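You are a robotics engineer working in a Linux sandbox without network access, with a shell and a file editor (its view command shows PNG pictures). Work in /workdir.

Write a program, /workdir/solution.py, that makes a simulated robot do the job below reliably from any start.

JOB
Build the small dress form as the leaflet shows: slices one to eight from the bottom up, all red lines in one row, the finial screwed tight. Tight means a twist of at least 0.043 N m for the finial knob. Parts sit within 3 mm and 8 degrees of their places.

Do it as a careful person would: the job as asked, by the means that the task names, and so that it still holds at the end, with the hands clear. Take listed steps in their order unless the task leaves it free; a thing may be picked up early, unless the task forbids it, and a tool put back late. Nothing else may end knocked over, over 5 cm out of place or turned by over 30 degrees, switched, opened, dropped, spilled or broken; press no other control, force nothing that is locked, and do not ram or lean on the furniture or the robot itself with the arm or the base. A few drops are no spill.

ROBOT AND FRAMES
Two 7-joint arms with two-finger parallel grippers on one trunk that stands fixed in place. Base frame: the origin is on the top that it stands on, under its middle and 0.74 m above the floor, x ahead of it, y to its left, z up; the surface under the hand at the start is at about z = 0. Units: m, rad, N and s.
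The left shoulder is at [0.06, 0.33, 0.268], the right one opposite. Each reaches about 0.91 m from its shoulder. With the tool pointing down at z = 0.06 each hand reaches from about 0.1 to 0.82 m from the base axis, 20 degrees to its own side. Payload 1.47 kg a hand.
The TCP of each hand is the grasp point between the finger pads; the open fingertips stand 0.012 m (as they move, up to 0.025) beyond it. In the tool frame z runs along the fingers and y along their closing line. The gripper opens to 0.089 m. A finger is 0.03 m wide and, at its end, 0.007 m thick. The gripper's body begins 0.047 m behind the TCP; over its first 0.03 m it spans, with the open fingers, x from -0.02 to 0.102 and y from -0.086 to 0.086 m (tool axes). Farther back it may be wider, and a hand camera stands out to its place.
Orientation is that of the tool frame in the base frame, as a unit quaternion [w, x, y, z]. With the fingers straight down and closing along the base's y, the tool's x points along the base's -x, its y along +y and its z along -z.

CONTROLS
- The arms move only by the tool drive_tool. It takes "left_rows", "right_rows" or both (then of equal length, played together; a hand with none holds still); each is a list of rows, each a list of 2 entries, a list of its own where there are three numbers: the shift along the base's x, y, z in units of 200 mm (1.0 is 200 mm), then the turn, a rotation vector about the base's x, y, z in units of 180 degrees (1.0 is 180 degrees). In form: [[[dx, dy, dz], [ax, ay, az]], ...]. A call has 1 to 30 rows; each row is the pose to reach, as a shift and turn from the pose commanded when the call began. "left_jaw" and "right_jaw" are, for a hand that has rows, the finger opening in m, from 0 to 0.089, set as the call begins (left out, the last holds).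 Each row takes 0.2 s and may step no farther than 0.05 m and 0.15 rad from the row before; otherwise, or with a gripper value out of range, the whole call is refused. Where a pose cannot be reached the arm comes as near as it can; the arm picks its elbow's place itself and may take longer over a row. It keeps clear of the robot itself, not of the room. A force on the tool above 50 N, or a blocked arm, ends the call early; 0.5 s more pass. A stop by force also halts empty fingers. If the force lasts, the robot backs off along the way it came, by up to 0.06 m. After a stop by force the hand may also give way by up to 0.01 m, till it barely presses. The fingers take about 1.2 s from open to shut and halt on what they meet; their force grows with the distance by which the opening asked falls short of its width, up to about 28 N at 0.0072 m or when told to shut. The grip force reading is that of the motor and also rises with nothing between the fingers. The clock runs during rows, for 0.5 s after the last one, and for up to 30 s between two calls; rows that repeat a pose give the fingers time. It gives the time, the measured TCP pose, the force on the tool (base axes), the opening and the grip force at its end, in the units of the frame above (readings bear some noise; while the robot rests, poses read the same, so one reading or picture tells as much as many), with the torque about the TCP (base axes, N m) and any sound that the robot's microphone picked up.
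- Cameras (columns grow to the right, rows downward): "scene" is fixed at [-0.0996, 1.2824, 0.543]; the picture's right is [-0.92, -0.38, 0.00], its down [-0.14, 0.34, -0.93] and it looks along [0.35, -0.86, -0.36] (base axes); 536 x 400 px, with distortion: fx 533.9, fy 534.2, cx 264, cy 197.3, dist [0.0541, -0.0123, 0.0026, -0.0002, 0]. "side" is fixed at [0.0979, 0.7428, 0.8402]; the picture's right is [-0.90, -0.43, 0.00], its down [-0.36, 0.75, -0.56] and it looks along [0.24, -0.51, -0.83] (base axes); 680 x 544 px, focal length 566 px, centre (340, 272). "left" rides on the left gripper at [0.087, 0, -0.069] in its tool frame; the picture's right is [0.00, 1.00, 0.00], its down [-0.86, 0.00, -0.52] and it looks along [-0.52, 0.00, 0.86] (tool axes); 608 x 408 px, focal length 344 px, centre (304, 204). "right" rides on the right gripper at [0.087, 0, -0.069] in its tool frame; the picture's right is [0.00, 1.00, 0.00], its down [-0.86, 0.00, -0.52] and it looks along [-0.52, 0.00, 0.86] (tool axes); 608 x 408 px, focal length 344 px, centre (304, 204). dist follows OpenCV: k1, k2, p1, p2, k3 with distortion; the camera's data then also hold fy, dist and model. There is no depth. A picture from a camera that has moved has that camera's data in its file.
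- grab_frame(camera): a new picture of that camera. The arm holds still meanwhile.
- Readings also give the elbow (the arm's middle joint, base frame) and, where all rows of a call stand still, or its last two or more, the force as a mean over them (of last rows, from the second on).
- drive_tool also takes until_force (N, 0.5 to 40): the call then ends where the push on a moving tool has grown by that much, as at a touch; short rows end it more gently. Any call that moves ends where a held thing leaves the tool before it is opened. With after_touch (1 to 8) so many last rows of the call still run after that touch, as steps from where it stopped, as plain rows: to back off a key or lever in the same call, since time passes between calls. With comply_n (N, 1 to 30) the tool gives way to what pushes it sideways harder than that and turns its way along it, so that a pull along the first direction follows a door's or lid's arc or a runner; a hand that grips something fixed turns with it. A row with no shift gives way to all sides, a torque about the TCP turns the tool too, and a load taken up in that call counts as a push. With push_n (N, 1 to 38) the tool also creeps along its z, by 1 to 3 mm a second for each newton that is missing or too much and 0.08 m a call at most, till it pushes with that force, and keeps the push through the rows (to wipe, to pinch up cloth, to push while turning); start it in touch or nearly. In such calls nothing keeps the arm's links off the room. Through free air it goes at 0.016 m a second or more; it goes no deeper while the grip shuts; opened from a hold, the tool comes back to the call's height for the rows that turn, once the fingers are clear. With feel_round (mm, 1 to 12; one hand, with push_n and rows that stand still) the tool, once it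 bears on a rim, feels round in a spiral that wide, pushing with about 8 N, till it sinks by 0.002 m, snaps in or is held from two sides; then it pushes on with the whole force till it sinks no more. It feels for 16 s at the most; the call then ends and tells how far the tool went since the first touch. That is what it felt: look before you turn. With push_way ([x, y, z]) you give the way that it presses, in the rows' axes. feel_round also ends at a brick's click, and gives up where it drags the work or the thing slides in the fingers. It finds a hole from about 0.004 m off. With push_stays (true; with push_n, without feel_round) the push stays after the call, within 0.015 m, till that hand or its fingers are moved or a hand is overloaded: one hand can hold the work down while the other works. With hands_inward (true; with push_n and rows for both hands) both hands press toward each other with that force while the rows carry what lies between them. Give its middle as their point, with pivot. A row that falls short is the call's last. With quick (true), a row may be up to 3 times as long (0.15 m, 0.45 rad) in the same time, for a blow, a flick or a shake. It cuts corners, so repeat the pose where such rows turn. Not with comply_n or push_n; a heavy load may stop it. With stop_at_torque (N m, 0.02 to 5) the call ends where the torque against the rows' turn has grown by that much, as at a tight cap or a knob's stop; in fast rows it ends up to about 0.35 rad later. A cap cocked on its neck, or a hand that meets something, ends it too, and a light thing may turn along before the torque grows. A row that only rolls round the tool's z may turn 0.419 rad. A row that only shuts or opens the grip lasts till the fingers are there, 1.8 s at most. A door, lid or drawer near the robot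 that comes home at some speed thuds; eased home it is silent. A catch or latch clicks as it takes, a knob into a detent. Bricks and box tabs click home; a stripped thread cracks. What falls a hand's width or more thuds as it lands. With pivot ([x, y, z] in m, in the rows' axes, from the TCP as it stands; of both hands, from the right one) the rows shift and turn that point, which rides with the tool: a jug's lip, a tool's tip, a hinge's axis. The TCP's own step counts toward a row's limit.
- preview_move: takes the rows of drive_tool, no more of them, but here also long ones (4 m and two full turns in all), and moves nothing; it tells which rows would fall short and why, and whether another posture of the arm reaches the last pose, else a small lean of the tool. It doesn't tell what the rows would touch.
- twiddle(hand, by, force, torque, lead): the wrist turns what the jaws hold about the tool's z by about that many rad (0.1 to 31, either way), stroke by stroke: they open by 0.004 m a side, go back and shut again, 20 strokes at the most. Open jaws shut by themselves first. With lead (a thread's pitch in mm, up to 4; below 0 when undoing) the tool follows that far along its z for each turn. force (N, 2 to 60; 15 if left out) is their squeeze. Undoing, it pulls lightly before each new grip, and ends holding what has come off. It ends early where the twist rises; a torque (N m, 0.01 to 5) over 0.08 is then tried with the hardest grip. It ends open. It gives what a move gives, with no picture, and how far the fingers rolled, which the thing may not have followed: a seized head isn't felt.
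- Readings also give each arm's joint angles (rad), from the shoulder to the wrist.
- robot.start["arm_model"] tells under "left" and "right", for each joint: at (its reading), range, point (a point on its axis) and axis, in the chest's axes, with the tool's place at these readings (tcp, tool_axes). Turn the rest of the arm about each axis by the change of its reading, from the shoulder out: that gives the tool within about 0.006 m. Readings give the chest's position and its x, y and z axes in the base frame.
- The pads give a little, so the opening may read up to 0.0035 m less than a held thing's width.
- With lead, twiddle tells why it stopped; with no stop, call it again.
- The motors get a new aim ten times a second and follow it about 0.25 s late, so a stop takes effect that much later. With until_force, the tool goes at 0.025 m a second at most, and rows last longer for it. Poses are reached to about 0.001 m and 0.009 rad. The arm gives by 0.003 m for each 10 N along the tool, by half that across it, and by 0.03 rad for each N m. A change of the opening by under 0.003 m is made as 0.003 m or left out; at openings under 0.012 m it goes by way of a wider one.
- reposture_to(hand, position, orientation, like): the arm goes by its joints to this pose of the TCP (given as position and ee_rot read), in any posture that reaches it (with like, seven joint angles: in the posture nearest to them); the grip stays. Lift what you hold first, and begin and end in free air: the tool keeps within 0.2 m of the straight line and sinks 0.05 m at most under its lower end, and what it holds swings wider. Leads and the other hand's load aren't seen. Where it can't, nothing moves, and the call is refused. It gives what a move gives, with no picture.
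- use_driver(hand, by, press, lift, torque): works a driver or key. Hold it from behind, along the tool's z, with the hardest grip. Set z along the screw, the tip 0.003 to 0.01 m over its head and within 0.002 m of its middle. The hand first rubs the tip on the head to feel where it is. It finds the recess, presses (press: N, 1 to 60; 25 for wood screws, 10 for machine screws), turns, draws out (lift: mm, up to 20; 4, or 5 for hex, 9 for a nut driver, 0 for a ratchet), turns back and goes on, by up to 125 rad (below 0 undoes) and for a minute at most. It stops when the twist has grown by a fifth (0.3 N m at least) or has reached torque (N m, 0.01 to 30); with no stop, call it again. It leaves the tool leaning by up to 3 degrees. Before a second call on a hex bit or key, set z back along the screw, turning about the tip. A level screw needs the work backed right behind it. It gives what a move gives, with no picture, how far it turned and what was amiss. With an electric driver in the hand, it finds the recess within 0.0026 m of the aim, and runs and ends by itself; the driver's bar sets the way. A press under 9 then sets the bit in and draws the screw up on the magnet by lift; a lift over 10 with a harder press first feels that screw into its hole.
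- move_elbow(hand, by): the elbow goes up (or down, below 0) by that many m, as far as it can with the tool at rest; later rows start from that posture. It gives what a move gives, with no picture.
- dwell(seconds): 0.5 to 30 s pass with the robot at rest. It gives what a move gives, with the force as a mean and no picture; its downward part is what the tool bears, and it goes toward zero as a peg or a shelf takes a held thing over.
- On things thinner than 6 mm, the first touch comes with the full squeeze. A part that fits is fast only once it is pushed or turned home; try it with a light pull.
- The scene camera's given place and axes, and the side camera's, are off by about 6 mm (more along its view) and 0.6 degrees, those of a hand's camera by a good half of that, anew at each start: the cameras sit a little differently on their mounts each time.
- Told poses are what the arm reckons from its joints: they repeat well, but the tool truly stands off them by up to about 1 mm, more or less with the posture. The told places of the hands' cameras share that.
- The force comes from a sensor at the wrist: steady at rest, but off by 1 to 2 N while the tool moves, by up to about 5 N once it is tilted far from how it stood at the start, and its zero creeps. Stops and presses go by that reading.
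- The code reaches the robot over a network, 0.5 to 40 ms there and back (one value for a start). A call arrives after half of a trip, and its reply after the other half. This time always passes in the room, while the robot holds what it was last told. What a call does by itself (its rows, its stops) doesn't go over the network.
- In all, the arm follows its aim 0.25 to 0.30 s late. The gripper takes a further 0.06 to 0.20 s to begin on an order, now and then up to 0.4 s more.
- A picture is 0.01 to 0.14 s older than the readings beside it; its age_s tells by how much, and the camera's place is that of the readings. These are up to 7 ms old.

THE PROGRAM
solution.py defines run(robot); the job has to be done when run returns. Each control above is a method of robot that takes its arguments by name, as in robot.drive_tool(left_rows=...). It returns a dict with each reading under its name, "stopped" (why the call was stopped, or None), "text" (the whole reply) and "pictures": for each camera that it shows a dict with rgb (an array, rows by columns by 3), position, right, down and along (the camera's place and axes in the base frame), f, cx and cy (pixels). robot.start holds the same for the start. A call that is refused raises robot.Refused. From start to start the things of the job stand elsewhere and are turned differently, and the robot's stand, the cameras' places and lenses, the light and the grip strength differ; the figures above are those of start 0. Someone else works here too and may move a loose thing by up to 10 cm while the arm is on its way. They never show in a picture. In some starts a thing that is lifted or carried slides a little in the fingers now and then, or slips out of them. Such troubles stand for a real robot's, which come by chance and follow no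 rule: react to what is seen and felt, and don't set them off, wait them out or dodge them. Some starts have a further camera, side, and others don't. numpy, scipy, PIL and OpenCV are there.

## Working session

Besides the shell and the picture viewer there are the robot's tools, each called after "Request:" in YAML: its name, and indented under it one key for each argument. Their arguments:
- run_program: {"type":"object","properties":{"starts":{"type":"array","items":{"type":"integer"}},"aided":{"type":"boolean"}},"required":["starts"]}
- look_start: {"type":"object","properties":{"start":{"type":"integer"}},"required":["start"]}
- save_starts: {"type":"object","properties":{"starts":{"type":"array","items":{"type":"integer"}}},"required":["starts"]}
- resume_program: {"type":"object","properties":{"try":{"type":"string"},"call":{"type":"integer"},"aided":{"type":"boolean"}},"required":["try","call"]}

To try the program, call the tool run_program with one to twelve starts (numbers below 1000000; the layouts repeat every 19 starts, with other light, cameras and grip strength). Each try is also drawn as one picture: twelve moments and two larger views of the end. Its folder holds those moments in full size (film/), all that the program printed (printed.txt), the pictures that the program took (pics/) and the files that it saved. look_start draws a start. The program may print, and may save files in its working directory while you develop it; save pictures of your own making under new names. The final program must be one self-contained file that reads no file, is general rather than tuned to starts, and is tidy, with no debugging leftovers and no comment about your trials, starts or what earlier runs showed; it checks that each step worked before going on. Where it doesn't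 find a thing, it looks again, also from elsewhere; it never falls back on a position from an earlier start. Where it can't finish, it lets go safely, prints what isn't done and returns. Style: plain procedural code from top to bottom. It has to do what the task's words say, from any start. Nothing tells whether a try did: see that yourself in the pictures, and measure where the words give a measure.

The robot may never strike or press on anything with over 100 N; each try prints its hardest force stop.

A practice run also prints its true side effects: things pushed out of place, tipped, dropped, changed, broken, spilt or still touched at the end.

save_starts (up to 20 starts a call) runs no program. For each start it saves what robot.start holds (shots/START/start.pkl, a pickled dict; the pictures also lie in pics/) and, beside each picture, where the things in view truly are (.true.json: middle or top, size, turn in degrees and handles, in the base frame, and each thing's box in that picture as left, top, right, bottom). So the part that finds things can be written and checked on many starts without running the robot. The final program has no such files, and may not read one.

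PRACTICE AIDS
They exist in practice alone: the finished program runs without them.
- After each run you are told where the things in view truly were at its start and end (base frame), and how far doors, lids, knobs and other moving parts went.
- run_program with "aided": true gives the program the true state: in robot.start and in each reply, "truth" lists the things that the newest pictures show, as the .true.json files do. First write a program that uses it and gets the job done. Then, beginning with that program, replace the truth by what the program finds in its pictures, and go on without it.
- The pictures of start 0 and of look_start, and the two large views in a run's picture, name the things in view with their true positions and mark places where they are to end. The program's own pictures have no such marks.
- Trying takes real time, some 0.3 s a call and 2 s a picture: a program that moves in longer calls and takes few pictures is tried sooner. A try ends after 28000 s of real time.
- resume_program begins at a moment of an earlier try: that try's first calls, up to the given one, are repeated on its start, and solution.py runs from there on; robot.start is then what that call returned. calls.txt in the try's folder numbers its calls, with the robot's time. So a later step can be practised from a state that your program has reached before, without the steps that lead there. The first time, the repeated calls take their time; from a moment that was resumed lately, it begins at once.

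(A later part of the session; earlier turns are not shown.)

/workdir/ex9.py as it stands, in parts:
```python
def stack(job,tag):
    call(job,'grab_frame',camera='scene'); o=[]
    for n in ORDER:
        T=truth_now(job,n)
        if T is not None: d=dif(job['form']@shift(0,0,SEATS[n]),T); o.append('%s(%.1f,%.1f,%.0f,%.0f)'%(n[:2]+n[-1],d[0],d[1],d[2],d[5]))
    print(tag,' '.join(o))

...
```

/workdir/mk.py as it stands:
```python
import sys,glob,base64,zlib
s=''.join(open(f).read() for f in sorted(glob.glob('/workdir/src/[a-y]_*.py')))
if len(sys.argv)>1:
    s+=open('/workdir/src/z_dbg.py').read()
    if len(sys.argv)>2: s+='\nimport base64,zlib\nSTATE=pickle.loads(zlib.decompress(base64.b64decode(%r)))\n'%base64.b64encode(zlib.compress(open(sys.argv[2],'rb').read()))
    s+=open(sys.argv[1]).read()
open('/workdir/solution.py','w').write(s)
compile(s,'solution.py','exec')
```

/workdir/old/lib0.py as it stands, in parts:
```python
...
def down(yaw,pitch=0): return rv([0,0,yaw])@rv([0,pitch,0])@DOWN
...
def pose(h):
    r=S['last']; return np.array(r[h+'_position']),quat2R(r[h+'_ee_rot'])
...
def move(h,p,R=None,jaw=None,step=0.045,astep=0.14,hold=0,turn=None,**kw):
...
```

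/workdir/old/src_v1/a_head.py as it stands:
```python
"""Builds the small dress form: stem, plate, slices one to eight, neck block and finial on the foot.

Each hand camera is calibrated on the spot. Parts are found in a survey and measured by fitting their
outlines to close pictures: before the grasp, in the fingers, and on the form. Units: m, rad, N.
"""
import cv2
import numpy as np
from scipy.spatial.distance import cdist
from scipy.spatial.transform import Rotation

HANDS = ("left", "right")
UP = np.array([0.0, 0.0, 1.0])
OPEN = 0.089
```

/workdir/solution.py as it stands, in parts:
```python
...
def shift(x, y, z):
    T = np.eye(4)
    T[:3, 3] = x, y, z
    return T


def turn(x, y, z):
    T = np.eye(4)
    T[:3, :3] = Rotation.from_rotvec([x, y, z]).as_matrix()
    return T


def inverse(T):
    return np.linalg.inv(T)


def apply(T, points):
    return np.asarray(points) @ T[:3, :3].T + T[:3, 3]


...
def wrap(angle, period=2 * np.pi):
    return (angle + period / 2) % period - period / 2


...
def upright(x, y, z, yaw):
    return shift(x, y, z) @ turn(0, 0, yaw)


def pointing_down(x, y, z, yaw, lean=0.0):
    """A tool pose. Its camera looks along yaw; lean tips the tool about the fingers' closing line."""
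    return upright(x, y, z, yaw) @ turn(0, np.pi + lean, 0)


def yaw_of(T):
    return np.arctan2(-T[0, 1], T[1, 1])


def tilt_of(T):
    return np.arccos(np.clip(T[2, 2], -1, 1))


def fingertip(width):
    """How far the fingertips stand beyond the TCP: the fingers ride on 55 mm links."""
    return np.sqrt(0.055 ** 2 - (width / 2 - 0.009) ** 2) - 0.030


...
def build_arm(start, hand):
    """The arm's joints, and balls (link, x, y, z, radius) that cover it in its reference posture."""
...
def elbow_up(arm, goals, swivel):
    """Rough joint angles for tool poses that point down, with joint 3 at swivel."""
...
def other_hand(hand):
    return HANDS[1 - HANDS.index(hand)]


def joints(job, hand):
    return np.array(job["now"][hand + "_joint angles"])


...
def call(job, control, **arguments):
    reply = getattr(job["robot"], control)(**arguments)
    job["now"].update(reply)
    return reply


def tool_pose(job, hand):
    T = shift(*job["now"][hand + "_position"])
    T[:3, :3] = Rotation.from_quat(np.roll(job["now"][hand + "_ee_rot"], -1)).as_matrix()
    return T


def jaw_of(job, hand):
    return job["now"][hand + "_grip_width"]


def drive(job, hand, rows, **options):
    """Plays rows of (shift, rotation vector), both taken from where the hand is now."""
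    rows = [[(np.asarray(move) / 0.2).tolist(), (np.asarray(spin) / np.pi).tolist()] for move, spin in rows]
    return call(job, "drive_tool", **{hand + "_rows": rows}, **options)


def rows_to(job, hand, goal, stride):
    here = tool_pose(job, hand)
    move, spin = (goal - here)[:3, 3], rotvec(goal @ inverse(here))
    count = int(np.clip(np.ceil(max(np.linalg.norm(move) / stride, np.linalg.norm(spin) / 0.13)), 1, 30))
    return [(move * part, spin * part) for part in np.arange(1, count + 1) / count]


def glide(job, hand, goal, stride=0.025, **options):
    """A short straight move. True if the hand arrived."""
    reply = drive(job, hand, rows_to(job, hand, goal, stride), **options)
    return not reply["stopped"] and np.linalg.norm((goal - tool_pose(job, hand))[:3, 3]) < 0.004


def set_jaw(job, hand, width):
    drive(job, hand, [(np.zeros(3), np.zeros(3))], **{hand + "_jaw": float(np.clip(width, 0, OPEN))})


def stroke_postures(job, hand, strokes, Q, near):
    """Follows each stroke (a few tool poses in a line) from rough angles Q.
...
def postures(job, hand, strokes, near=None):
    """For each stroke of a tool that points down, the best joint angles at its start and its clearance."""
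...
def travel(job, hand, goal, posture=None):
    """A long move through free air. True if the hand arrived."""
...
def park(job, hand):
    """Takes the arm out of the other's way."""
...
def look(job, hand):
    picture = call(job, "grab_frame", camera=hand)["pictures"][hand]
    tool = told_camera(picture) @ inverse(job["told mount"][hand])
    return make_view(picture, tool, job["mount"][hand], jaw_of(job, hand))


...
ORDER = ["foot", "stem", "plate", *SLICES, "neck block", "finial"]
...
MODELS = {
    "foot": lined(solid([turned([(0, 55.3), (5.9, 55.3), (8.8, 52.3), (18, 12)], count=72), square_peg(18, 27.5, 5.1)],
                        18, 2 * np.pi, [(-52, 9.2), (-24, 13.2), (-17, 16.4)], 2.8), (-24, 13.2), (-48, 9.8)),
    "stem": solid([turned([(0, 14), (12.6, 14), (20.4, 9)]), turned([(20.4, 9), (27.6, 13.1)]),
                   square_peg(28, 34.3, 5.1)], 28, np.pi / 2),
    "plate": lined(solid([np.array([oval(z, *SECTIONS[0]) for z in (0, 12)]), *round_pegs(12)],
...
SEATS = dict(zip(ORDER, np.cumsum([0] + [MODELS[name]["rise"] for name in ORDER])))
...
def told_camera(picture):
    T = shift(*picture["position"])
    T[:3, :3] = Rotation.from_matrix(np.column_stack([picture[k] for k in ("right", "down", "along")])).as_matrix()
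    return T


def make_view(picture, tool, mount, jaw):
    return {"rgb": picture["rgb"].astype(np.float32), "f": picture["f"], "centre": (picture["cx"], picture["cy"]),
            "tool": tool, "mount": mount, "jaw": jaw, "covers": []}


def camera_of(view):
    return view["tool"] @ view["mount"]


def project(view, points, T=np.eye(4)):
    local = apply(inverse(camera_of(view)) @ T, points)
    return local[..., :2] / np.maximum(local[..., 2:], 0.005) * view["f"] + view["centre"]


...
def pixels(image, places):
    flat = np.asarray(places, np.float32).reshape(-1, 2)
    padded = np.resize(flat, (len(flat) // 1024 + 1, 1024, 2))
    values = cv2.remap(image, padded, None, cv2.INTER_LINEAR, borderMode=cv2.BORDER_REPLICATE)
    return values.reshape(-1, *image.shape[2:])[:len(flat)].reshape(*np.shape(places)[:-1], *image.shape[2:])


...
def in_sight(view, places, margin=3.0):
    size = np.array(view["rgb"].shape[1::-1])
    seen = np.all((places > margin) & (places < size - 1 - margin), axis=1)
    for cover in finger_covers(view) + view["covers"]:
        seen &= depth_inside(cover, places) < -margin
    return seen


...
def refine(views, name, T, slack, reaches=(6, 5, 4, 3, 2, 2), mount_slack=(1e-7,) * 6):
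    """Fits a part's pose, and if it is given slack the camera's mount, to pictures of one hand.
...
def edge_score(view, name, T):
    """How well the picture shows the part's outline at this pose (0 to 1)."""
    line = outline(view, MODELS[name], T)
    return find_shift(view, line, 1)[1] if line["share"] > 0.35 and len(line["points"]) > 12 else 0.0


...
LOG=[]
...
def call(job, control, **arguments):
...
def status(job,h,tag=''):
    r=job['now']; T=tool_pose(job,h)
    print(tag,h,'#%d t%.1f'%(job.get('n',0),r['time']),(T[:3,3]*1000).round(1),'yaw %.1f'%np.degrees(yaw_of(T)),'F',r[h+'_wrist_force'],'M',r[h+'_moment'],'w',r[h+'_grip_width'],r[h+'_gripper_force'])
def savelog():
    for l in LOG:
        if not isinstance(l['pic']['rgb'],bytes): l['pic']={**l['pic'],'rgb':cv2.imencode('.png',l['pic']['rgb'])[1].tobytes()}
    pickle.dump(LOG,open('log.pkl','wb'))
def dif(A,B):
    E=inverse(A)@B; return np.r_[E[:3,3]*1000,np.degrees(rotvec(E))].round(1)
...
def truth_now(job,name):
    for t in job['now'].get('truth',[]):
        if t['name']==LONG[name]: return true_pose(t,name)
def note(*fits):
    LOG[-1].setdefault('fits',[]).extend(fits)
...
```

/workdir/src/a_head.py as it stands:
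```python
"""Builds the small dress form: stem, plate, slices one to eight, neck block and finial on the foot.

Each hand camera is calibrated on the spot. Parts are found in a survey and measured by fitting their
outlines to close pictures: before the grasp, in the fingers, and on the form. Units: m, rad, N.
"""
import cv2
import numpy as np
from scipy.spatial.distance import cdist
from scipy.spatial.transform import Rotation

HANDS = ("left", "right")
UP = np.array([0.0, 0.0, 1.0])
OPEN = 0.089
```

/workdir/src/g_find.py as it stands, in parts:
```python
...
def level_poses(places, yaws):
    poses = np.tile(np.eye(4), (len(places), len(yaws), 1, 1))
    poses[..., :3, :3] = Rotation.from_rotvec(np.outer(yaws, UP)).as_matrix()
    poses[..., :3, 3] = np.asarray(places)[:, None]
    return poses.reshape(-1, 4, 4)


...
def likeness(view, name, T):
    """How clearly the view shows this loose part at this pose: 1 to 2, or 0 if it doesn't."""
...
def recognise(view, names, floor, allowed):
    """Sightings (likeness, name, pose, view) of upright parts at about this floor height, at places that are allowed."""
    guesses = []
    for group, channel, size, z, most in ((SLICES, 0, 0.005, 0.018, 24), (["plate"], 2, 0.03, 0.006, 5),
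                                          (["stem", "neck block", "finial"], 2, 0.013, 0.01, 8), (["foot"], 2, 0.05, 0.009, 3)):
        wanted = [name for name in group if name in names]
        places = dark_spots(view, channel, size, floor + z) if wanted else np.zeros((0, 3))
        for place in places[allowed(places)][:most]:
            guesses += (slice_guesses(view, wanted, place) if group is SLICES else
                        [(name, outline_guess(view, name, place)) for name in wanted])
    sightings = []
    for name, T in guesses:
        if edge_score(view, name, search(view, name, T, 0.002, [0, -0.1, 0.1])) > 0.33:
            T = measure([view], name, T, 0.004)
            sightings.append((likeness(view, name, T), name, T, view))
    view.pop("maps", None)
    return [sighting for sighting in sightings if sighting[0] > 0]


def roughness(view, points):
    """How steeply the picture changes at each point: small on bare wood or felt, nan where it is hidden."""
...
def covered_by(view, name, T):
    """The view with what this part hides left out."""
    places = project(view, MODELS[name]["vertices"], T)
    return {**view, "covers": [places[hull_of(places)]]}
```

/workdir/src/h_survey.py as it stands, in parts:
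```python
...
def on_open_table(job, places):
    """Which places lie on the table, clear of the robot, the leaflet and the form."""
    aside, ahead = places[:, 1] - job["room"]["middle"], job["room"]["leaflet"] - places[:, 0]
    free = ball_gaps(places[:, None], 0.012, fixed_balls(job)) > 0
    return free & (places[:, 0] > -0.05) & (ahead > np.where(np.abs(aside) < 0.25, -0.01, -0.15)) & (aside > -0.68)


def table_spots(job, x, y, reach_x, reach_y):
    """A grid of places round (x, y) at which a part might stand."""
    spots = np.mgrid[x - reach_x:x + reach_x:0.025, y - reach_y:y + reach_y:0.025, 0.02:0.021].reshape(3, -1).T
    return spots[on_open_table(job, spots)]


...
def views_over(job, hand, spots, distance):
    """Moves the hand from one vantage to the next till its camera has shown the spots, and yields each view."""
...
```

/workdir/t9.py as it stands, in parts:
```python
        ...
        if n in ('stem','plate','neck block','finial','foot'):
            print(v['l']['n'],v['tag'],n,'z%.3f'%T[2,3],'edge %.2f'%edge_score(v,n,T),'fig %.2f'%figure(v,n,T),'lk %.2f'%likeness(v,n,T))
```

View /workdir/v/a.png

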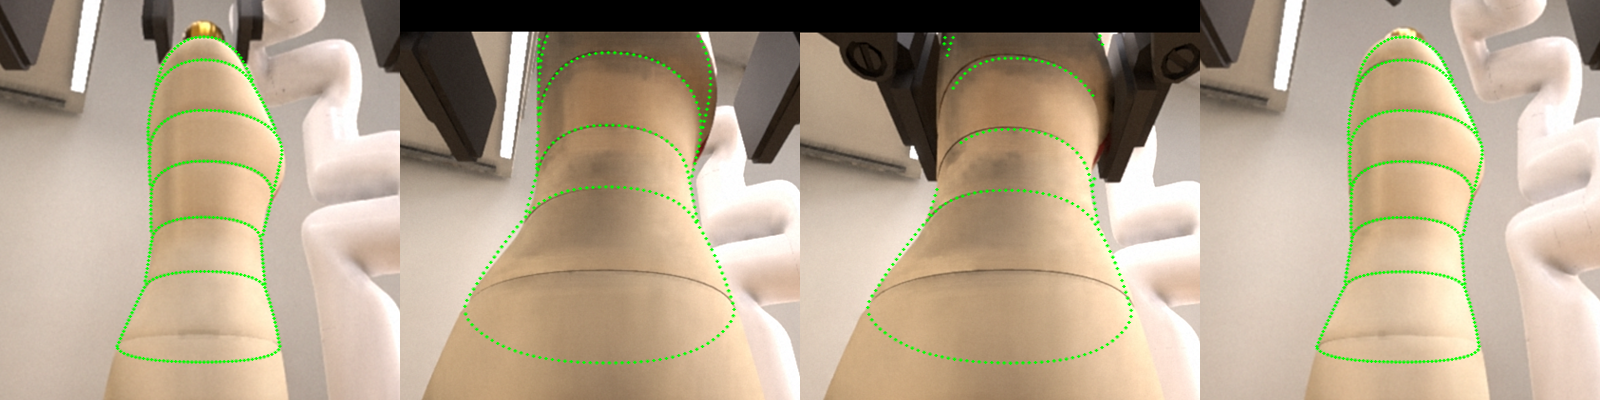

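```bash
cd /workdir && cat >> src/h_survey.py <<'EOF'


def hands_near(job, y):
    return HANDS if y > job["room"]["middle"] else HANDS[::-1]


def views_round(job, T, height=0.0, distance=0.27):
    """Yields views of the table at some height: round the pose T if there is one, then all over."""
    middle = job["room"]["middle"]
    areas = [] if T is None else [(hand, T[0, 3], T[1, 3], 0.125, 0.125) for hand in hands_near(job, T[1, 3])]
    for reach_x, reach_y in ((0.26, 0.22), (0.36, 0.34)):
        areas += [(hand, 0.26, middle + side * reach_y, reach_x, reach_y) for hand, side in (("right", -1), ("left", 1))]
    for hand, *area in areas:
        park(job, other_hand(hand))
        yield from views_over(job, hand, table_spots(job, *area) + height * UP, distance)


def loose_parts(job):
    return ORDER[ORDER.index(job["top"]) + 1:]


def whereabouts(job):
    """The likeliest pose of each loose part that has been seen, and the view of it. No two share a place."""
    found = {}
    for _, name, T, view in sorted(job["sightings"], key=lambda sighting: -sighting[0]):
        if name not in found and all(np.linalg.norm((T - other)[:2, 3]) > 0.018 for other, _ in found.values()):
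            found[name] = T, view
    return found


def forget(job, name):
    job["sightings"] = [sighting for sighting in job["sightings"] if sighting[1] != name]


def look_for(job, names, T=None):
    """Looks round till these parts have been seen. True if they have."""
    views = views_round(job, T)
    while not set(names) <= set(whereabouts(job)):
        view = next(views, None)
        if view is None:
            return False
        job["sightings"] += recognise(view, loose_parts(job), 0.003, lambda places: on_open_table(job, places))
    return True


def find_form(job):
    """Looks for the foot, or for the highest slice on it. True if found."""
    name = "foot" if SEATS[job["top"]] < SEATS["slice 1"] else min(job["top"], "slice 8", key=ORDER.index)
    start = shift(0.3, job["room"]["middle"] - 0.1, 0) if job["form"] is None else job["form"]
    for view in views_round(job, start, SEATS[name], 0.36):
        found = recognise(view, [name], SEATS[name], lambda places: on_open_table({**job, "form": None}, places))
        if found:
            T = max(found, key=lambda sighting: sighting[0])[2]
            job["form"] = upright(T[0, 3], T[1, 3], 0, yaw_of(T))
            return True
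    return False
EOF
cat > src/i_setup.py <<'EOF'


# ---------------------------------------------------------------- getting ready

def new_job(robot):
    """All that is known about the robot and the work. The room is taken as tight till it has been seen."""
    job = {"robot": robot, "now": dict(robot.start), "chance": np.random.default_rng(0),
           "arm": {hand: build_arm(robot.start, hand) for hand in HANDS}, "room": {"leaflet": 0.42, "middle": 0.15},
           "form": None, "top": "foot", "sightings": [], "failed grips": []}
    pictures = robot.start["pictures"]
    job["told mount"] = {hand: inverse(tool_pose(job, hand)) @ told_camera(pictures[hand]) for hand in HANDS}
    job["mount"] = dict(job["told mount"])
    job["lens"] = {hand: make_view(pictures[hand], None, None, 0) for hand in HANDS}
    return job


def leaflet_edge(job, views):
    """How far ahead the leaflet begins: where, behind the foot, the yellow of the wood gives way to paper."""
    room = job["room"]
    points = np.moveaxis(np.mgrid[room["leaflet"] - 0.05:0.62:0.005, -0.08:0.081:0.01, :1], 0, -1)[:, :, 0]
    points[..., 1] += room["middle"]
    yellow = []
    for view in views:
        places = project(view, points)
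        seen = in_sight(view, places.reshape(-1, 2)).reshape(places.shape[:2])
        yellow.append(np.ma.array(np.log(pixels(view["rgb"], places) + 8) @ [1, 0, -1], mask=~seen))
    profile = np.ma.median(np.ma.hstack(yellow), axis=1).filled(0.0)
    drop = np.convolve(profile, [-0.25] * 4 + [0.25] * 4, "valid")
    return points[4 + drop.argmax(), 0, 0] - 0.012 if drop.max() > 0.15 else room["leaflet"]


def calibrate(job, hand):
    """Views the foot from all round to learn how the hand's camera truly sits. False if the foot didn't stay."""
    x, y, _ = job["form"][:3, 3]
    vantages = [(0.9, 0.08), (1.7, 0.2), (2.5, 0.07), (3.0, 0.1), (-2.5, 0.2), (-1.7, 0.08), (-0.9, 0.16), (0, 0.1)]
    tools = np.array([pointing_down(x, y, 0.01, yaw, lean) @ shift(0, 0, -back)
                      for yaw, back in vantages for lean in (0, 0.35, -0.3)])
    Q, gaps = postures(job, hand, tools[:, None], "table")
    chosen = np.argmax(gaps.reshape(-1, 3) > 0.012, axis=1) + 3 * np.arange(len(vantages))
    views = []
    for k in chosen[np.argsort(-Q[chosen, 6] * np.sign(joints(job, hand)[6]))]:
        if gaps[k] > 0.012 and travel(job, hand, tools[k], Q[k]):
            views.append(look(job, hand))
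            if edge_score(views[-1], "foot", measure(views[-1:], "foot", job["form"], 0.025, 0.02)) < 0.35:
                return False
    if len(views) < 4:
        return False
    T, mount = refine(views, "foot", job["form"], [0.01, 0.01, 0.0005, 0.002, 0.002, 0.1],
                      (25, 10, 9, 9, 7, 6, 5, 4, 3, 2, 2), [0.005] * 3 + [0.01] * 3)
    views = [{**view, "mount": mount} for view in views]
    if min(edge_score(view, "foot", T) for view in views) < 0.45:
        return False
    job["mount"][hand], job["form"] = mount, upright(T[0, 3], T[1, 3], 0, yaw_of(T))
    job["room"]["leaflet"] = leaflet_edge(job, views)
    return True


def get_ready(job):
    """Finds the foot, calibrates both hand cameras on it and surveys the parts. True if building can begin."""
    for hand in HANDS:
        set_jaw(job, hand, 0.02)
    if not find_form(job):
        return False
    x, y, _ = job["form"][:3, 3]
    job["room"] = {"leaflet": max(job["room"]["leaflet"] - 0.01, x + 0.12), "middle": y}
    for hand in HANDS:
        for attempt in range(5):
            park(job, other_hand(hand))
            if calibrate(job, hand):
                break
            if attempt == 4 or not find_form(job):
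                return False
    look_for(job, loose_parts(job))
    return True
EOF
cat > src/j_grasp.py <<'EOF'


# ---------------------------------------------------------------- taking a part

LEANS = (0.3, -0.3, 0.45, -0.45, 0.6)
ROLLS = {"neck block": (0.8, 1.6)}


def grips(name, leans):
    """Ways to hold a part, each (the tool's pose in the part's frame, the width held, a drawback).

    Keyed parts are held by their pegs, round ones by the body.
    """
    model = MODELS[name]
    over = model["rise"] + 0.001
    if not model["period"]:
        holds = [(0, 0.0055, yaw, off, 2 * model["radius"], 0.3 * abs(off))
                 for yaw in np.arange(12) * np.pi / 6 for off in ((0, 0.007, -0.007) if leans == (0,) else (0,))]
    elif name in ("stem", "slice 8"):
        holds = [(0, over, yaw, 0, 0.0102 if name == "stem" else 0.008, 0) for yaw in np.arange(4) * np.pi / 2]
    else:
        holds = [(-0.00065, over, yaw, 0, 0.0316, 0) for yaw in (np.pi / 2, -np.pi / 2)]
        holds += [(-0.012, over, yaw + side, 0, 0.009, 0.011) for yaw in (-0.5, 0, 0.5) for side in (0, np.pi)]
    return [(pointing_down(x, 0, z + 0.005 * abs(np.sin(lean)), yaw, lean)
             @ shift(off + 0.01 * np.sign(lean), 0, -fingertip(width)), width, drawback + 0.01 * abs(lean))
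            for x, z, yaw, off, width, drawback in holds for lean in leans]


def seat_of(job, name):
    return job["form"] @ shift(0, 0, SEATS[name])


def seat_turns(name):
    """The turns about the form's axis with which a part may be brought to its seat."""
    return [turn(0, 0, yaw) for yaw in np.arange(0, 6.2, MODELS[name]["period"] or np.pi / 6)]


def seat_stroke(name, seat, held):
    """The tool's poses for setting a part on: beside and above the seat, on it, and any rolls needed there."""
    tool = seat @ inverse(held)
    aside = apply(held, MODELS[name]["body"])[:, 0].max() + 0.012
    return [shift(0, 0, 0.05) @ tool @ shift(-max(aside, 0.03), 0, 0), tool,
            *(tool @ turn(0, 0, roll) for roll in ROLLS.get(name, ()))]


def crowding(view, name, T, tools, width):
    """For each tool pose, how much stands where the fingers would come down beside a round part."""
    x, y = np.meshgrid(np.arange(-0.018, 0.0181, 0.002), width / 2 + np.arange(0.001, 0.017, 0.002))
    prints = np.vstack([np.column_stack([x.ravel(), side * y.ravel(), np.full(x.size, 0.022)]) for side in (1, -1)])
    slope = roughness(covered_by(view, name, T), np.array([apply(tool, prints) for tool in tools]))
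    return np.maximum(np.nan_to_num(slope, nan=0.03) - 0.025, 0).mean(1)


def choose_grip(job, hand, name, leans, to_seat):
    """The hand's best grip on a part as (tool in the part's frame, width, posture above it), or None."""
    T, view = whereabouts(job)[name]
    options, widths, drawbacks = (np.array(column) for column in zip(*grips(name, leans)))
    tools = T @ options
    Q, gaps = postures(job, hand, np.stack([tools @ shift(0, 0, -0.07), tools], 1), "table")
    if to_seat and MODELS[name]["period"]:
        strokes = [seat_stroke(name, seat_of(job, name) @ spin, inverse(G)) for G in options for spin in seat_turns(name)]
        gaps = np.minimum(gaps, postures(job, hand, strokes, "form")[1].reshape(len(options), -1).max(1))
    elif to_seat:
        strokes = [seat_stroke(name, seat_of(job, name) @ spin, inverse(options[0])) for spin in seat_turns(name)]
        gaps = np.minimum(gaps, postures(job, hand, strokes, "form")[1].max())
    if not MODELS[name]["period"]:
        drawbacks = drawbacks + 1.5 * crowding(view, name, T, tools, widths[0])
    for failed in job["failed grips"]:
        drawbacks = drawbacks + 0.03 * (np.abs(tools - failed).max((1, 2)) < 0.1)
    best = np.argmax(np.minimum(gaps, 0.015) - drawbacks - 0.0005 * np.abs(Q[:, 6]) - (gaps <= 0))
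    return (options[best], widths[best], Q[best]) if gaps[best] > 0 else None


def back_off(job, hand, distance=0.06):
    return glide(job, hand, tool_pose(job, hand) @ shift(0, 0, -distance), 0.015)


def holding(job, hand, width):
    return abs(jaw_of(job, hand) - width) < 0.003


def let_go(job, hand):
    set_jaw(job, hand, jaw_of(job, hand) + 0.012)
    back_off(job, hand)


def pick(job, hand, name, G, width, posture):
    """Measures a part from close by and takes it. Gives its pose in the tool's frame, or None."""
    T = whereabouts(job)[name][0]
    set_jaw(job, hand, width + 0.012)
    if not travel(job, hand, T @ G @ shift(0, 0, -0.07), posture):
        job["failed grips"].append(T @ G)
        return None
    forget(job, name)
    views = [look(job, hand)]
    T = measure(views, name, T, 0.012)
    if not likeness(views[0], name, T):
        back_off(job, hand, 0.03)
        return None
    glide(job, hand, T @ G @ shift(0, 0, -0.03), 0.012, until_force=6)
    views.append(look(job, hand))
    T = measure(views, name, T, 0.003)
    if edge_score(views[1], name, T) < 0.35:
        back_off(job, hand)
        return None
    T = upright(T[0, 3], T[1, 3], TRAY * (T[2, 3] > TRAY / 2), yaw_of(T))
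    glide(job, hand, T @ G, 0.005, until_force=6)
    if np.linalg.norm((T @ G - tool_pose(job, hand))[:3, 3]) < 0.0025:
        set_jaw(job, hand, 0)
        held = inverse(tool_pose(job, hand)) @ T
        if holding(job, hand, width):
            back_off(job, hand)
            return held if holding(job, hand, width) else None
        set_jaw(job, hand, width + 0.012)
    job["failed grips"].append(T @ G)
    back_off(job, hand)
    return None


def lower(job, hand, goal, force):
    """Sinks slowly to just under goal, or till the tool meets something. Gives the height left above goal."""
    rows = rows_to(job, hand, shift(0, 0, -0.003) @ goal, 0.001)
    across, spin = rows[-1]
    rows = [([*across[:2] * min(1, (k + 1) / 3), move[2]], spin * min(1, (k + 1) / 3)) for k, (move, _) in enumerate(rows)]
    drive(job, hand, rows, until_force=force)
    return (tool_pose(job, hand) - goal)[2, 3]


def free_spots(job, hand, name):
    """Yields bare places, well within the hand's reach, that have room for the part."""
    shoulders = np.array([arm["point"][0, :2] for arm in job["arm"].values()])
    side = 1 if hand == "left" else -1
    spots = table_spots(job, 0.32, job["room"]["middle"] + side * 0.16, 0.16, 0.24) * [1, 1, 0.2]
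    spots = spots[(cdist(spots[:, :2], [*shoulders, (0, 0)]).min(1) > 0.23) & (spots[:, 0] < job["room"]["leaflet"] - 0.05)
                  & (np.linalg.norm(spots - job["form"][:3, 3], axis=1) > 0.15)]
    radius = max(MODELS[name]["radius"] + 0.01, 0.035)
    disc = np.mgrid[-radius:radius:0.002, -radius:radius:0.002, :1].reshape(3, -1).T
    disc = disc[np.linalg.norm(disc, axis=1) < radius]
    for view in views_over(job, hand, spots, 0.3):
        slope = np.percentile(roughness(view, spots[:, None] + disc), 99.5, axis=1)
        near = np.linalg.norm(spots - camera_of(view)[:3, 3], axis=1) < 0.38
        yield from (spots[k] * [1, 1, 0] for k in np.argsort(slope)[:6] if slope[k] < 0.032 and near[k])


def put_down(job, hand, name, held, width, places):
    """Stands the held part on the table at the first of these places that the hand can serve. Gives its pose."""
    for place in places:
        poses = level_poses([place], np.arange(12) * np.pi / 6)
        tools = poses @ inverse(held)
        Q, gaps = postures(job, hand, np.stack([shift(0, 0, 0.06) @ tools, tools, tools @ shift(0, 0, -0.06)], 1), "table")
        best = np.argmax(np.minimum(gaps, 0.03) - 0.001 * np.abs(Q - joints(job, hand)).max(1))
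        if gaps[best] > 0.005 and travel(job, hand, shift(0, 0, 0.06) @ tools[best], Q[best]):
            glide(job, hand, shift(0, 0, 0.016) @ tools[best], 0.012, until_force=6)
            lower(job, hand, tools[best], 4)
            let_go(job, hand)
            return poses[best]
        if not holding(job, hand, width):
            break
    return None
EOF
cat > src/k_build.py <<'EOF'


# ---------------------------------------------------------------- setting a part on the form

def aim_on_top(job, view, name):
    """The pose at which the part is to go on, measured from the form's top; None if the top isn't there.

    Within the joint's play it lies toward the form's axis and red line, so that small errors don't add up.
    """
    top = job["top"]
    T = measure([view], top, seat_of(job, top), 0.01)
    if edge_score(view, top, T) < 0.36:
        return None
    off = (seat_of(job, top) - T)[:2, 3]
    if np.linalg.norm(off) > 0.004:
        job["form"], off = shift(*-off, 0) @ job["form"], 0 * off
    askew = wrap(yaw_of(T) - yaw_of(job["form"]), MODELS[top]["period"] or 1e-9)
    yaw = yaw_of(job["form"]) + askew - np.clip(askew, -0.03, 0.03)
    return upright(*T[:2, 3] + off * min(1, 0.0006 / (np.linalg.norm(off) + 1e-9)), SEATS[name], yaw)


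def press_home(job, hand, name, goal):
    """Lowers the held part onto the pegs, feeling for them if it has to. True if it went home."""
    if name == "finial":
        return lower(job, hand, goal, 5) < 0.0063
    if name == "neck block":
        for roll in np.arange(0.0, ROLLS[name][-1], 0.19):
            if roll:
                glide(job, hand, shift(0, 0, 0.004) @ tool_pose(job, hand))
                glide(job, hand, shift(0, 0, 0.0105) @ goal @ turn(0, 0, roll))
            if lower(job, hand, goal @ turn(0, 0, roll), 5) < 0.002:
                return True
        return False
    if lower(job, hand, goal, 7) > 0.0025 and jaw_of(job, hand) > 0.004:
        drive(job, hand, [(np.zeros(3), np.zeros(3))] * 3, push_n=8, feel_round=3)
    return (tool_pose(job, hand) - goal)[2, 3] < 0.0025


def set_on(job, hand, name, held, width):
    """Brings the held part to the form and seats it. True if it went home; the hand then still holds it."""
    for _ in range(4):
        spins = seat_turns(name)
        strokes = [seat_stroke(name, seat_of(job, name) @ spin, held) for spin in spins]
        Q, gaps = postures(job, hand, strokes, "form")
        best = np.argmax(np.minimum(gaps, 0.02) - 0.001 * np.abs(Q - joints(job, hand)).max(1))
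        if gaps[best] < -0.003 or not travel(job, hand, strokes[best][0], Q[best]) or not holding(job, hand, width):
            return False
        view = look(job, hand)
        T, _ = refine([view], name, view["tool"] @ held, [0.004, 0.004, 0.002, 0.03, 0.03, 0.1 if MODELS[name]["period"] else 1e-5],
                      (12, 6, 5, 4, 3, 2, 2))
        if edge_score(view, name, T) < 0.4:
            return False
        held = inverse(view["tool"]) @ T
        seat = aim_on_top(job, covered_by(view, name, T), name)
        if seat is None:
            back_off(job, hand, 0.08)
            if not find_form(job):
                return False
            park(job, other_hand(hand))
            continue
        goal = seat @ spins[best] @ inverse(held)
        for height, stride in ((0.024, 0.015), (0.013, 0.006)):
            if holding(job, hand, width):
                glide(job, hand, shift(0, 0, height) @ goal, stride)
        if holding(job, hand, width) and press_home(job, hand, name, goal):
            return holding(job, hand, width)
        back_off(job, hand, 0.04)
        if not holding(job, hand, width):
            return False
    return False


def is_seated(job, view, name):
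    """Whether the view shows the part on its seat."""
    seat = seat_of(job, name)
    T = measure([view], name, seat, 0.006)
    x, y, z = (T - seat)[:3, 3]
    askew = wrap(yaw_of(T) - yaw_of(seat), MODELS[name]["period"] or 1e-9)
    return edge_score(view, name, T) > 0.36 and np.hypot(x, y) < 0.005 and abs(askew) < 0.14 \
        and z < (0.007 if name == "finial" else 0.0035)


def plan_grip(job, name):
    """The hand and grip for a part, and whether that grip also serves to set it on the form."""
    hands = hands_near(job, whereabouts(job)[name][0][1, 3])
    for leans, to_seat in (((0,), True), ((0,), False), (LEANS, False)):
        for hand in hands:
            park(job, other_hand(hand))
            grip = choose_grip(job, hand, name, leans, to_seat)
            if grip is not None:
                return hand, grip, to_seat
    return None, None, False


def add_part(job, name):
    """Finds a part and sets it on the form, by way of a free spot if it lies awkwardly. True if it is on."""
    last = None
    for _ in range(10):
        if not look_for(job, [name], last):
            return False
        last = whereabouts(job)[name][0]
        hand, grip, to_seat = plan_grip(job, name)
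        if hand is None:
            forget(job, name)
            continue
        places = [last[:3, 3] * [1, 1, 0]]
        if not to_seat:
            places = list(itertools.islice(free_spots(job, hand, name), 3)) + places
        held = pick(job, hand, name, *grip)
        if held is None:
            continue
        if to_seat and set_on(job, hand, name, held, grip[1]):
            let_go(job, hand)
            if is_seated(job, look(job, hand), name):
                return True
        elif holding(job, hand, grip[1]):
            T = put_down(job, hand, name, held, grip[1], places)
            if T is not None:
                job["sightings"].append((2.0, name, shift(0, 0, TRAY / 2) @ T, look(job, hand)))
        if name not in whereabouts(job):
            last = tool_pose(job, hand)
            set_jaw(job, hand, 0.02)
    return False
EOF
cat > src/l_screw.py <<'EOF'


# ---------------------------------------------------------------- screwing the finial tight

def side_grips():
    """Level grips on the chest, each (the tool's pose in the form's frame, the width held, a drawback)."""
    holds = [(-0.0048, 0.166, yaw, 0, 0.0547, 0) for yaw in (0, np.pi)]
    holds += [(0, 0.15, yaw, rise, 0.073, 0.005) for yaw in (np.pi / 2, -np.pi / 2) for rise in (0, 0.2)]
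    return [(pointing_down(0, y, z, yaw + skew, rise - np.pi / 2) @ shift(0, 0, -0.006), width, drawback + 0.06 * abs(skew))
            for y, z, yaw, rise, width, drawback in holds for skew in (0, 0.2, -0.2)]


def plan_steadying(job, hand):
    """The hand's best grip on the form's chest as (merit, tool in the form's frame, width, posture before it)."""
    options = [option for option in side_grips() for _ in range(24)]
    tools = job["form"] @ np.array([option[0] for option in options])
    strokes = np.stack([tools @ shift(0, 0, -0.085), tools], 1)
    Q = elbow_up(job["arm"][hand], strokes[:, 0], job["chance"].uniform(-1.5, 1.5, len(tools)))
    Q, gaps = stroke_postures(job, hand, strokes, Q + job["chance"].normal(size=Q.shape) * [0, 0.3, 0, 0.3, 1.5, 0.6, 2], "form")
    merit = np.minimum(gaps, 0.025) - [option[2] for option in options] - 0.001 * np.abs(Q - joints(job, hand)).sum(1)
    best = np.argmax(merit - (gaps < 0.003))
    return (merit[best] if gaps[best] >= 0.003 else -1.0, *options[best][:2], Q[best])


def measure_torso(job, hand):
    """The pose of the pile of slices as a level hand sees it, or None if it isn't there."""
    view = look(job, hand)
    T, _ = refine([view], "torso", job["form"], [0.004, 0.004, 0.0005, 0.001, 0.001, 0.02], (20, 8, 6, 5, 4, 3, 2, 2))
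    return T if edge_score(view, "torso", T) > 0.3 else None


def steady(job, hand, G, width, posture):
    """Takes the form gently by its chest. True if the hand holds it."""
    set_jaw(job, hand, OPEN)
    if not travel(job, hand, job["form"] @ G @ shift(0, 0, -0.085), posture):
        return False
    T = measure_torso(job, hand)
    if T is None:
        return False
    if glide(job, hand, shift(*(T - job["form"])[:2, 3], 0) @ job["form"] @ G, 0.008, until_force=5):
        set_jaw(job, hand, width - 0.004)
        if job["now"][hand + "_gripper_force"] > 5:
            return True
    release_form(job, hand)
    return False


def release_form(job, hand):
    set_jaw(job, hand, OPEN)
    back_off(job, hand, 0.085)


def screw_down(job, hand):
    """Turns the finial till the twist has risen to what is asked. True if it has and the finial is down."""
    width = 2 * MODELS["finial"]["radius"]
    G = pointing_down(0, 0, 0.007 + fingertip(width), 0)
    tools = [seat_of(job, "finial") @ spin @ G for spin in seat_turns("finial")]
    strokes = [[shift(0, 0, 0.06) @ tool, *(tool @ turn(0, 0, roll) for roll in (0, 1.05, 2.1, 3.15))] for tool in tools]
    Q, gaps = postures(job, hand, strokes, "form")
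    best = np.argmax(np.minimum(gaps, 0.02) - 0.002 * np.abs(np.abs(Q[:, 6]) - np.pi / 2))
    set_jaw(job, hand, width + 0.012)
    if gaps[best] < 0 or not travel(job, hand, strokes[best][0], Q[best]):
        return False
    view = look(job, hand)
    T = measure([view], "finial", shift(0, 0, 0.003) @ seat_of(job, "finial"), 0.008)
    if edge_score(view, "finial", T) < 0.4:
        return False
    tight = False
    if glide(job, hand, shift(*(T - seat_of(job, "finial"))[:3, 3]) @ tools[best], 0.008, until_force=5):
        for _ in range(5):
            reply = call(job, "twiddle", hand=hand, by=25, force=15, torque=TWIST, lead=1.0)
            tight = "rose to the torque" in reply["text"]
            if tight or reply["stopped"]:
                break
    set_jaw(job, hand, width + 0.012)
    back_off(job, hand)
    view = look(job, hand)
    T = measure([view], "finial", seat_of(job, "finial"), 0.008)
    return tight and edge_score(view, "finial", T) > 0.4 and T[2, 3] < SEATS["finial"] + 0.002


def tighten(job):
    """One hand steadies the form while the other screws the finial down. True if it is tight."""
    for attempt in range(4):
        if attempt and not find_form(job):
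            return False
        for hand in HANDS:
            park(job, hand)
        plans = {hand: plan_steadying(job, hand) for hand in HANDS}
        holder = max(HANDS, key=lambda hand: plans[hand][0] + 0.01 * attempt * job["chance"].random())
        if plans[holder][0] > -1 and steady(job, holder, *plans[holder][1:]):
            tight = screw_down(job, other_hand(holder))
            park(job, other_hand(holder))
            release_form(job, holder)
            if tight:
                return measure_torso(job, holder) is not None
    return False
EOF
cat > src/m_run.py <<'EOF'


# ---------------------------------------------------------------- the job

def build(job):
    """Does the job's steps in their order. Gives what isn't done, or None."""
    if not get_ready(job):
        return "the foot wasn't found or didn't stay in place, so nothing is built"
    for name in loose_parts(job):
        if not add_part(job, name):
            return "these parts are not on the form: " + ", ".join(loose_parts(job))
        job["top"] = name
        print(name, "is on")
    return None if tighten(job) else "the finial isn't known to be tight"


def run(robot):
    job = new_job(robot)
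    undone = build(job)
    for hand in HANDS:
        park(job, hand)
    print("Not done: " + undone if undone else "The dress form is built and its finial is tight.")
EOF
python3 - <<'EOF'
p='/workdir/src/a_head.py'; s=open(p).read()
s=s.replace('import cv2\n','import itertools\n\nimport cv2\n').replace('OPEN = 0.089\n','OPEN = 0.089\nTRAY = 0.006    # height of a tray\'s floor\nTWIST = 0.06    # N m; the finial is tight from 0.043 on\n')
open(p,'w').write(s)
EOF
cat > ex11.py <<'EOF'

def stack(job,tag):
    o=[]; F=None
    for n in ORDER:
        T=job.get('truths',{}).get(n)
        if n=='foot': F=T
        if T is not None and F is not None: d=dif(F@shift(0,0,SEATS[n]),T); o.append('%s(%.1f,%.1f,%.0f,%.0f)'%(n[:2]+n[-1],d[0],d[1],d[2],d[5]))
    print(tag,' '.join(o))
def short(x):
    if isinstance(x,np.ndarray) and x.shape==(4,4): return '[%.3f %.3f %.3f y%.0f t%.0f]'%(*x[:3,3],np.degrees(yaw_of(x)),np.degrees(min(tilt_of(x),np.pi-tilt_of(x))))
    if isinstance(x,(tuple,list)): return '('+','.join(short(y) for y in x if not isinstance(y,dict))+')' if len(x)<5 else '..'
    if isinstance(x,np.ndarray): return '.'
    if isinstance(x,(float,np.floating)): return '%.4f'%x
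    return str(x)
FULL=[]
def traced(fname,quiet=lambda r:False):
    f=globals()[fname]
    def g(job,*a,**k):
        old=job.get('tag',''); job['tag']=fname+' '+' '.join(x for x in a if isinstance(x,str))
        r=f(job,*a,**k); job['tag']=old
        line='#%d t%.0f %s %s -> %s'%(job.get('n',0),job['now']['time'],fname,' '.join(x for x in a if isinstance(x,str)),short(r))
        FULL.append(line)
        if not quiet(r): say(line)
        return r
    globals()[fname]=g
import builtins
def say(*a): builtins.print(*a)
def print(*a): FULL.append(' '.join(str(x) for x in a))
for n in 'find_form calibrate tighten steady screw_down put_down'.split(): traced(n)
for n in 'get_ready look_for set_on is_seated press_home add_part travel park'.split(): traced(n,lambda r:bool(r))
for n in 'pick aim_on_top measure_torso'.split(): traced(n,lambda r:r is not None)
traced('plan_grip',lambda r:r[2]); traced('lower',lambda r:True); traced('plan_steadying')
_measure=measure
def measure(views,name,T,reach,tilt=0.002):
    R=_measure(views,name,T,reach,tilt)
    if reach!=0.004 and LOG:
        note((name,R)); tr=truth_now(JOB,name)
        print('   measure',name,dif(T,R),'edge %.2f'%edge_score(views[-1],name,R),'truth',dif(tr,R) if tr is not None else '')
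    return R
_new_job=new_job
def new_job(robot):
    global JOB
    JOB=_new_job(robot); return JOB
_add_part=add_part
def add_part(job,name):
    pickle.dump({k:v for k,v in job.items() if k in('arm','room','form','top','told mount','mount','n')}|{'sightings':[(a,b,c) for a,b,c,d in job['sightings']]},open('st_%s.pkl'%name.replace(' ',''),'wb'))
    return _add_part(job,name)
_run=run
def run(robot):
    try: _run(robot); say(FULL[-1],'t%.0f'%JOB['now']['time'],'calls',JOB['n'],'cpu %.0f'%time.process_time(),JOB['room'])
    finally: savelog(); open('full.txt','w').write('\n'.join(FULL))
EOF
python3 mk.py ex11.py && wc -l solution.py
```

```text
1555 solution.py
```

Request:
run_program:
  starts: [8,19]
  aided: true

```text
start 8: the program ran to its end; ended at 1148 s after 750 calls; force stops 0; side effects: none; picture: runs/015_start8/film.png
truly, at the start (base frame, m): dress form foot middle [0.364, -0.036, 0.015], turned -110.0 degrees; turned stem middle [0.16, -0.137, 0.018], turned -117.0 degrees; oval plate middle [0.271, 0.122, 0.016], turned -88.0 degrees; thigh slice middle [0.359, -0.203, 0.019], turned -86.0 degrees; hip slice middle [0.439, 0.253, 0.019], turned -95.0 degrees; high hip slice middle [0.444, -0.327, 0.019], turned -81.0 degrees; waist slice middle [0.356, 0.126, 0.019], turned -91.0 degrees; midriff slice middle [0.354, -0.327, 0.019], turned -84.0 degrees; bust slice middle [0.26, 0.247, 0.019], turned -97.0 degrees; chest slice middle [0.457, -0.182, 0.019], turned 95.0 degrees; shoulder slice middle [0.35, 0.25, 0.019], turned -80.0 degrees; neck block middle [0.466, 0.156, 0.018], turned 28.0 degrees; finial knob middle [0.462, -0.41, 0.011], turned 10.0 degrees; stem tray middle [0.357, -0.265, 0.005], turned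 -90.0 degrees; slice tray middle [0.354, 0.188, 0.005], turned -88.0 degrees; dress form leaflet middle [0.63, -0.044, 0.133], turned -89.0 degrees
truly, at the end (base frame, m): dress form foot middle [0.364, -0.036, 0.015], turned -110.0 degrees; turned stem middle [0.364, -0.036, 0.036], turned 159.0 degrees; oval plate middle [0.365, -0.036, 0.056], turned -111.0 degrees; thigh slice middle [0.366, -0.037, 0.071], turned -110.0 degrees; hip slice middle [0.366, -0.037, 0.089], turned -110.0 degrees; high hip slice middle [0.366, -0.038, 0.107], turned -110.0 degrees; waist slice middle [0.364, -0.037, 0.124], turned -110.0 degrees; midriff slice middle [0.362, -0.037, 0.142], turned -110.0 degrees; bust slice middle [0.36, -0.037, 0.16], turned -110.0 degrees; chest slice middle [0.361, -0.036, 0.178], turned -111.0 degrees; shoulder slice middle [0.364, -0.038, 0.196], turned -112.0 degrees; neck block middle [0.365, -0.038, 0.213], turned 153.0 degrees; finial knob middle [0.365, -0.038, 0.228], turned 104.0 degrees; yellow t-shirt middle [0.341, 0.507, 0.032], its own corners (two of the hem, then the upper outer ends) [[0.337, 0.586, 0.001], [0.345, 0.514, 0.001], [0.243, 0.458, 0.001], [0.418, 0.562, 0.001]], the middle of its top edge [0.318, 0.423, 0.005], 20% lying open; stem tray middle [0.357, -0.265, 0.005], turned -90.0 degrees; slice tray middle [0.354, 0.188, 0.005], turned -88.0 degrees
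#5 t9 find_form  -> True
#23 t28 calibrate left -> True
#41 t48 calibrate right -> True
#285 t381 press_home left neck block -> False
#315 t419 press_home left neck block -> False
#346 t460 press_home left neck block -> False
#377 t500 press_home left neck block -> False
#378 t502 set_on left neck block -> False
#384 t512 put_down left neck block -> [0.467 0.157 0.000 y-150 t0]
#424 t565 press_home left neck block -> False
#454 t604 press_home left neck block -> False
#485 t644 press_home left neck block -> False
#516 t684 press_home left neck block -> False
#517 t685 set_on left neck block -> False
#523 t697 put_down left neck block -> [0.467 0.157 0.000 y30 t0]
#563 t750 press_home left neck block -> False
#593 t788 press_home left neck block -> False
#624 t828 press_home left neck block -> False
#655 t868 press_home left neck block -> False
#656 t869 set_on left neck block -> False
#662 t880 put_down left neck block -> [0.467 0.157 0.000 y-120 t0]
#702 t933 press_home left neck block -> False
#730 t974 plan_steadying left -> (0.0214,[-0.006 -0.005 0.166 y-0 t90],0.0547,.)
#730 t974 plan_steadying right -> (0.0210,[0.006 -0.005 0.166 y180 t90],0.0547,.)
#735 t984 steady left -> True
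#745 t1140 screw_down right -> True
#749 t1146 tighten  -> True
The dress form is built and its finial is tight. t1148 calls 750 cpu 23 {'leaflet': np.float64(0.5248873770945919), 'middle': np.float64(-0.031509718042103785)}

start 19: the program ran to its end; ended at 739 s after 431 calls; force stops 0; side effects: none; picture: runs/015_start19/film.png
truly, at the start (base frame, m): dress form foot middle [0.338, 0.162, 0.015], turned 110.0 degrees; turned stem middle [0.237, 0.002, 0.024], turned -93.0 degrees; oval plate middle [0.222, 0.323, 0.016], turned -90.0 degrees; thigh slice middle [0.325, -0.001, 0.019], turned -89.0 degrees; hip slice middle [0.395, 0.447, 0.019], turned -97.0 degrees; high hip slice middle [0.405, -0.129, 0.019], turned -84.0 degrees; waist slice middle [0.32, 0.321, 0.019], turned 41.0 degrees; midriff slice middle [0.301, -0.222, 0.013], turned 136.0 degrees; bust slice middle [0.216, 0.448, 0.019], turned -99.0 degrees; chest slice middle [0.404, -0.005, 0.019], turned -91.0 degrees; shoulder slice middle [0.079, 0.458, 0.013], turned -35.0 degrees; neck block middle [0.327, 0.462, 0.018], turned -56.0 degrees; finial knob middle [0.216, -0.173, 0.017], turned -119.0 degrees; stem tray middle [0.32, -0.063, 0.005], turned -93.0 degrees; slice tray middle [0.307, 0.385, 0.005], turned -90.0 degrees; dress form leaflet middle [0.581, 0.117, 0.133], turned -89.0 degrees
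truly, at the end (base frame, m): dress form foot middle [0.338, 0.162, 0.015], turned 110.0 degrees; turned stem middle [0.338, 0.162, 0.036], turned -71.0 degrees; oval plate middle [0.337, 0.162, 0.056], turned 108.0 degrees; thigh slice middle [0.335, 0.162, 0.071], turned 108.0 degrees; hip slice middle [0.335, 0.162, 0.089], turned 109.0 degrees; high hip slice middle [0.336, 0.162, 0.107], turned 108.0 degrees; waist slice middle [0.337, 0.163, 0.124], turned 107.0 degrees; midriff slice middle [0.339, 0.164, 0.142], turned 106.0 degrees; bust slice middle [0.341, 0.164, 0.16], turned 106.0 degrees; chest slice middle [0.341, 0.164, 0.178], turned 104.0 degrees; shoulder slice middle [0.338, 0.163, 0.196], turned 103.0 degrees; neck block middle [0.337, 0.162, 0.213], turned -79.0 degrees; finial knob middle [0.337, 0.162, 0.228], turned -80.0 degrees; yellow t-shirt middle [0.291, 0.707, 0.032], its own corners (two of the hem, then the upper outer ends) [[0.287, 0.786, 0.001], [0.295, 0.714, 0.001], [0.193, 0.658, 0.001], [0.368, 0.762, 0.001]], the middle of its top edge [0.268, 0.623, 0.005], 20% lying open; stem tray middle [0.32, -0.063, 0.005], turned -93.0 degrees; slice tray middle [0.307, 0.385, 0.005], turned -90.0 degrees
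#5 t8 find_form  -> True
#22 t26 calibrate left -> True
#40 t48 calibrate right -> True
#58 t68 travel right -> False
#93 t119 plan_grip plate -> (left,([-0.001 -0.002 0.041 y-90 t17],0.0316,.),False)
#110 t142 put_down left plate -> [0.220 0.322 0.000 y-90 t0]
#112 t145 plan_grip plate -> (left,([-0.001 -0.002 0.041 y-90 t17],0.0316,.),False)
#129 t167 put_down left plate -> [0.220 0.322 0.000 y-90 t0]
#131 t170 plan_grip plate -> (left,([-0.001 -0.002 0.041 y-90 t17],0.0316,.),False)
#150 t197 put_down left plate -> [0.220 0.322 0.000 y-90 t0]
#152 t200 plan_grip plate -> (left,([-0.001 -0.002 0.041 y-90 t17],0.0316,.),False)
#171 t223 put_down left plate -> [0.285 0.381 0.000 y-90 t0]
#246 t331 pick left slice 4 -> None
#274 t366 pick right slice 5 -> None
#328 t444 plan_grip slice 8 -> (left,([-0.002 0.000 0.048 y180 t26],0.0080,.),False)
#343 t468 put_down left slice 8 -> [0.360 0.381 0.000 y-90 t0]
#354 t482 travel left -> False
#354 t482 set_on left slice 8 -> False
#411 t560 plan_steadying left -> (0.0212,[0.006 -0.005 0.166 y180 t90],0.0547,.)
#411 t560 plan_steadying right -> (0.0217,[-0.006 -0.005 0.166 y-0 t90],0.0547,.)
#416 t571 steady right -> True
#426 t730 screw_down left -> True
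#430 t737 tighten  -> True
The dress form is built and its finial is tight. t739 calls 431 cpu 24 {'leaflet': np.float64(0.4788544352792627), 'middle': np.float64(0.16107835626881395)}
```

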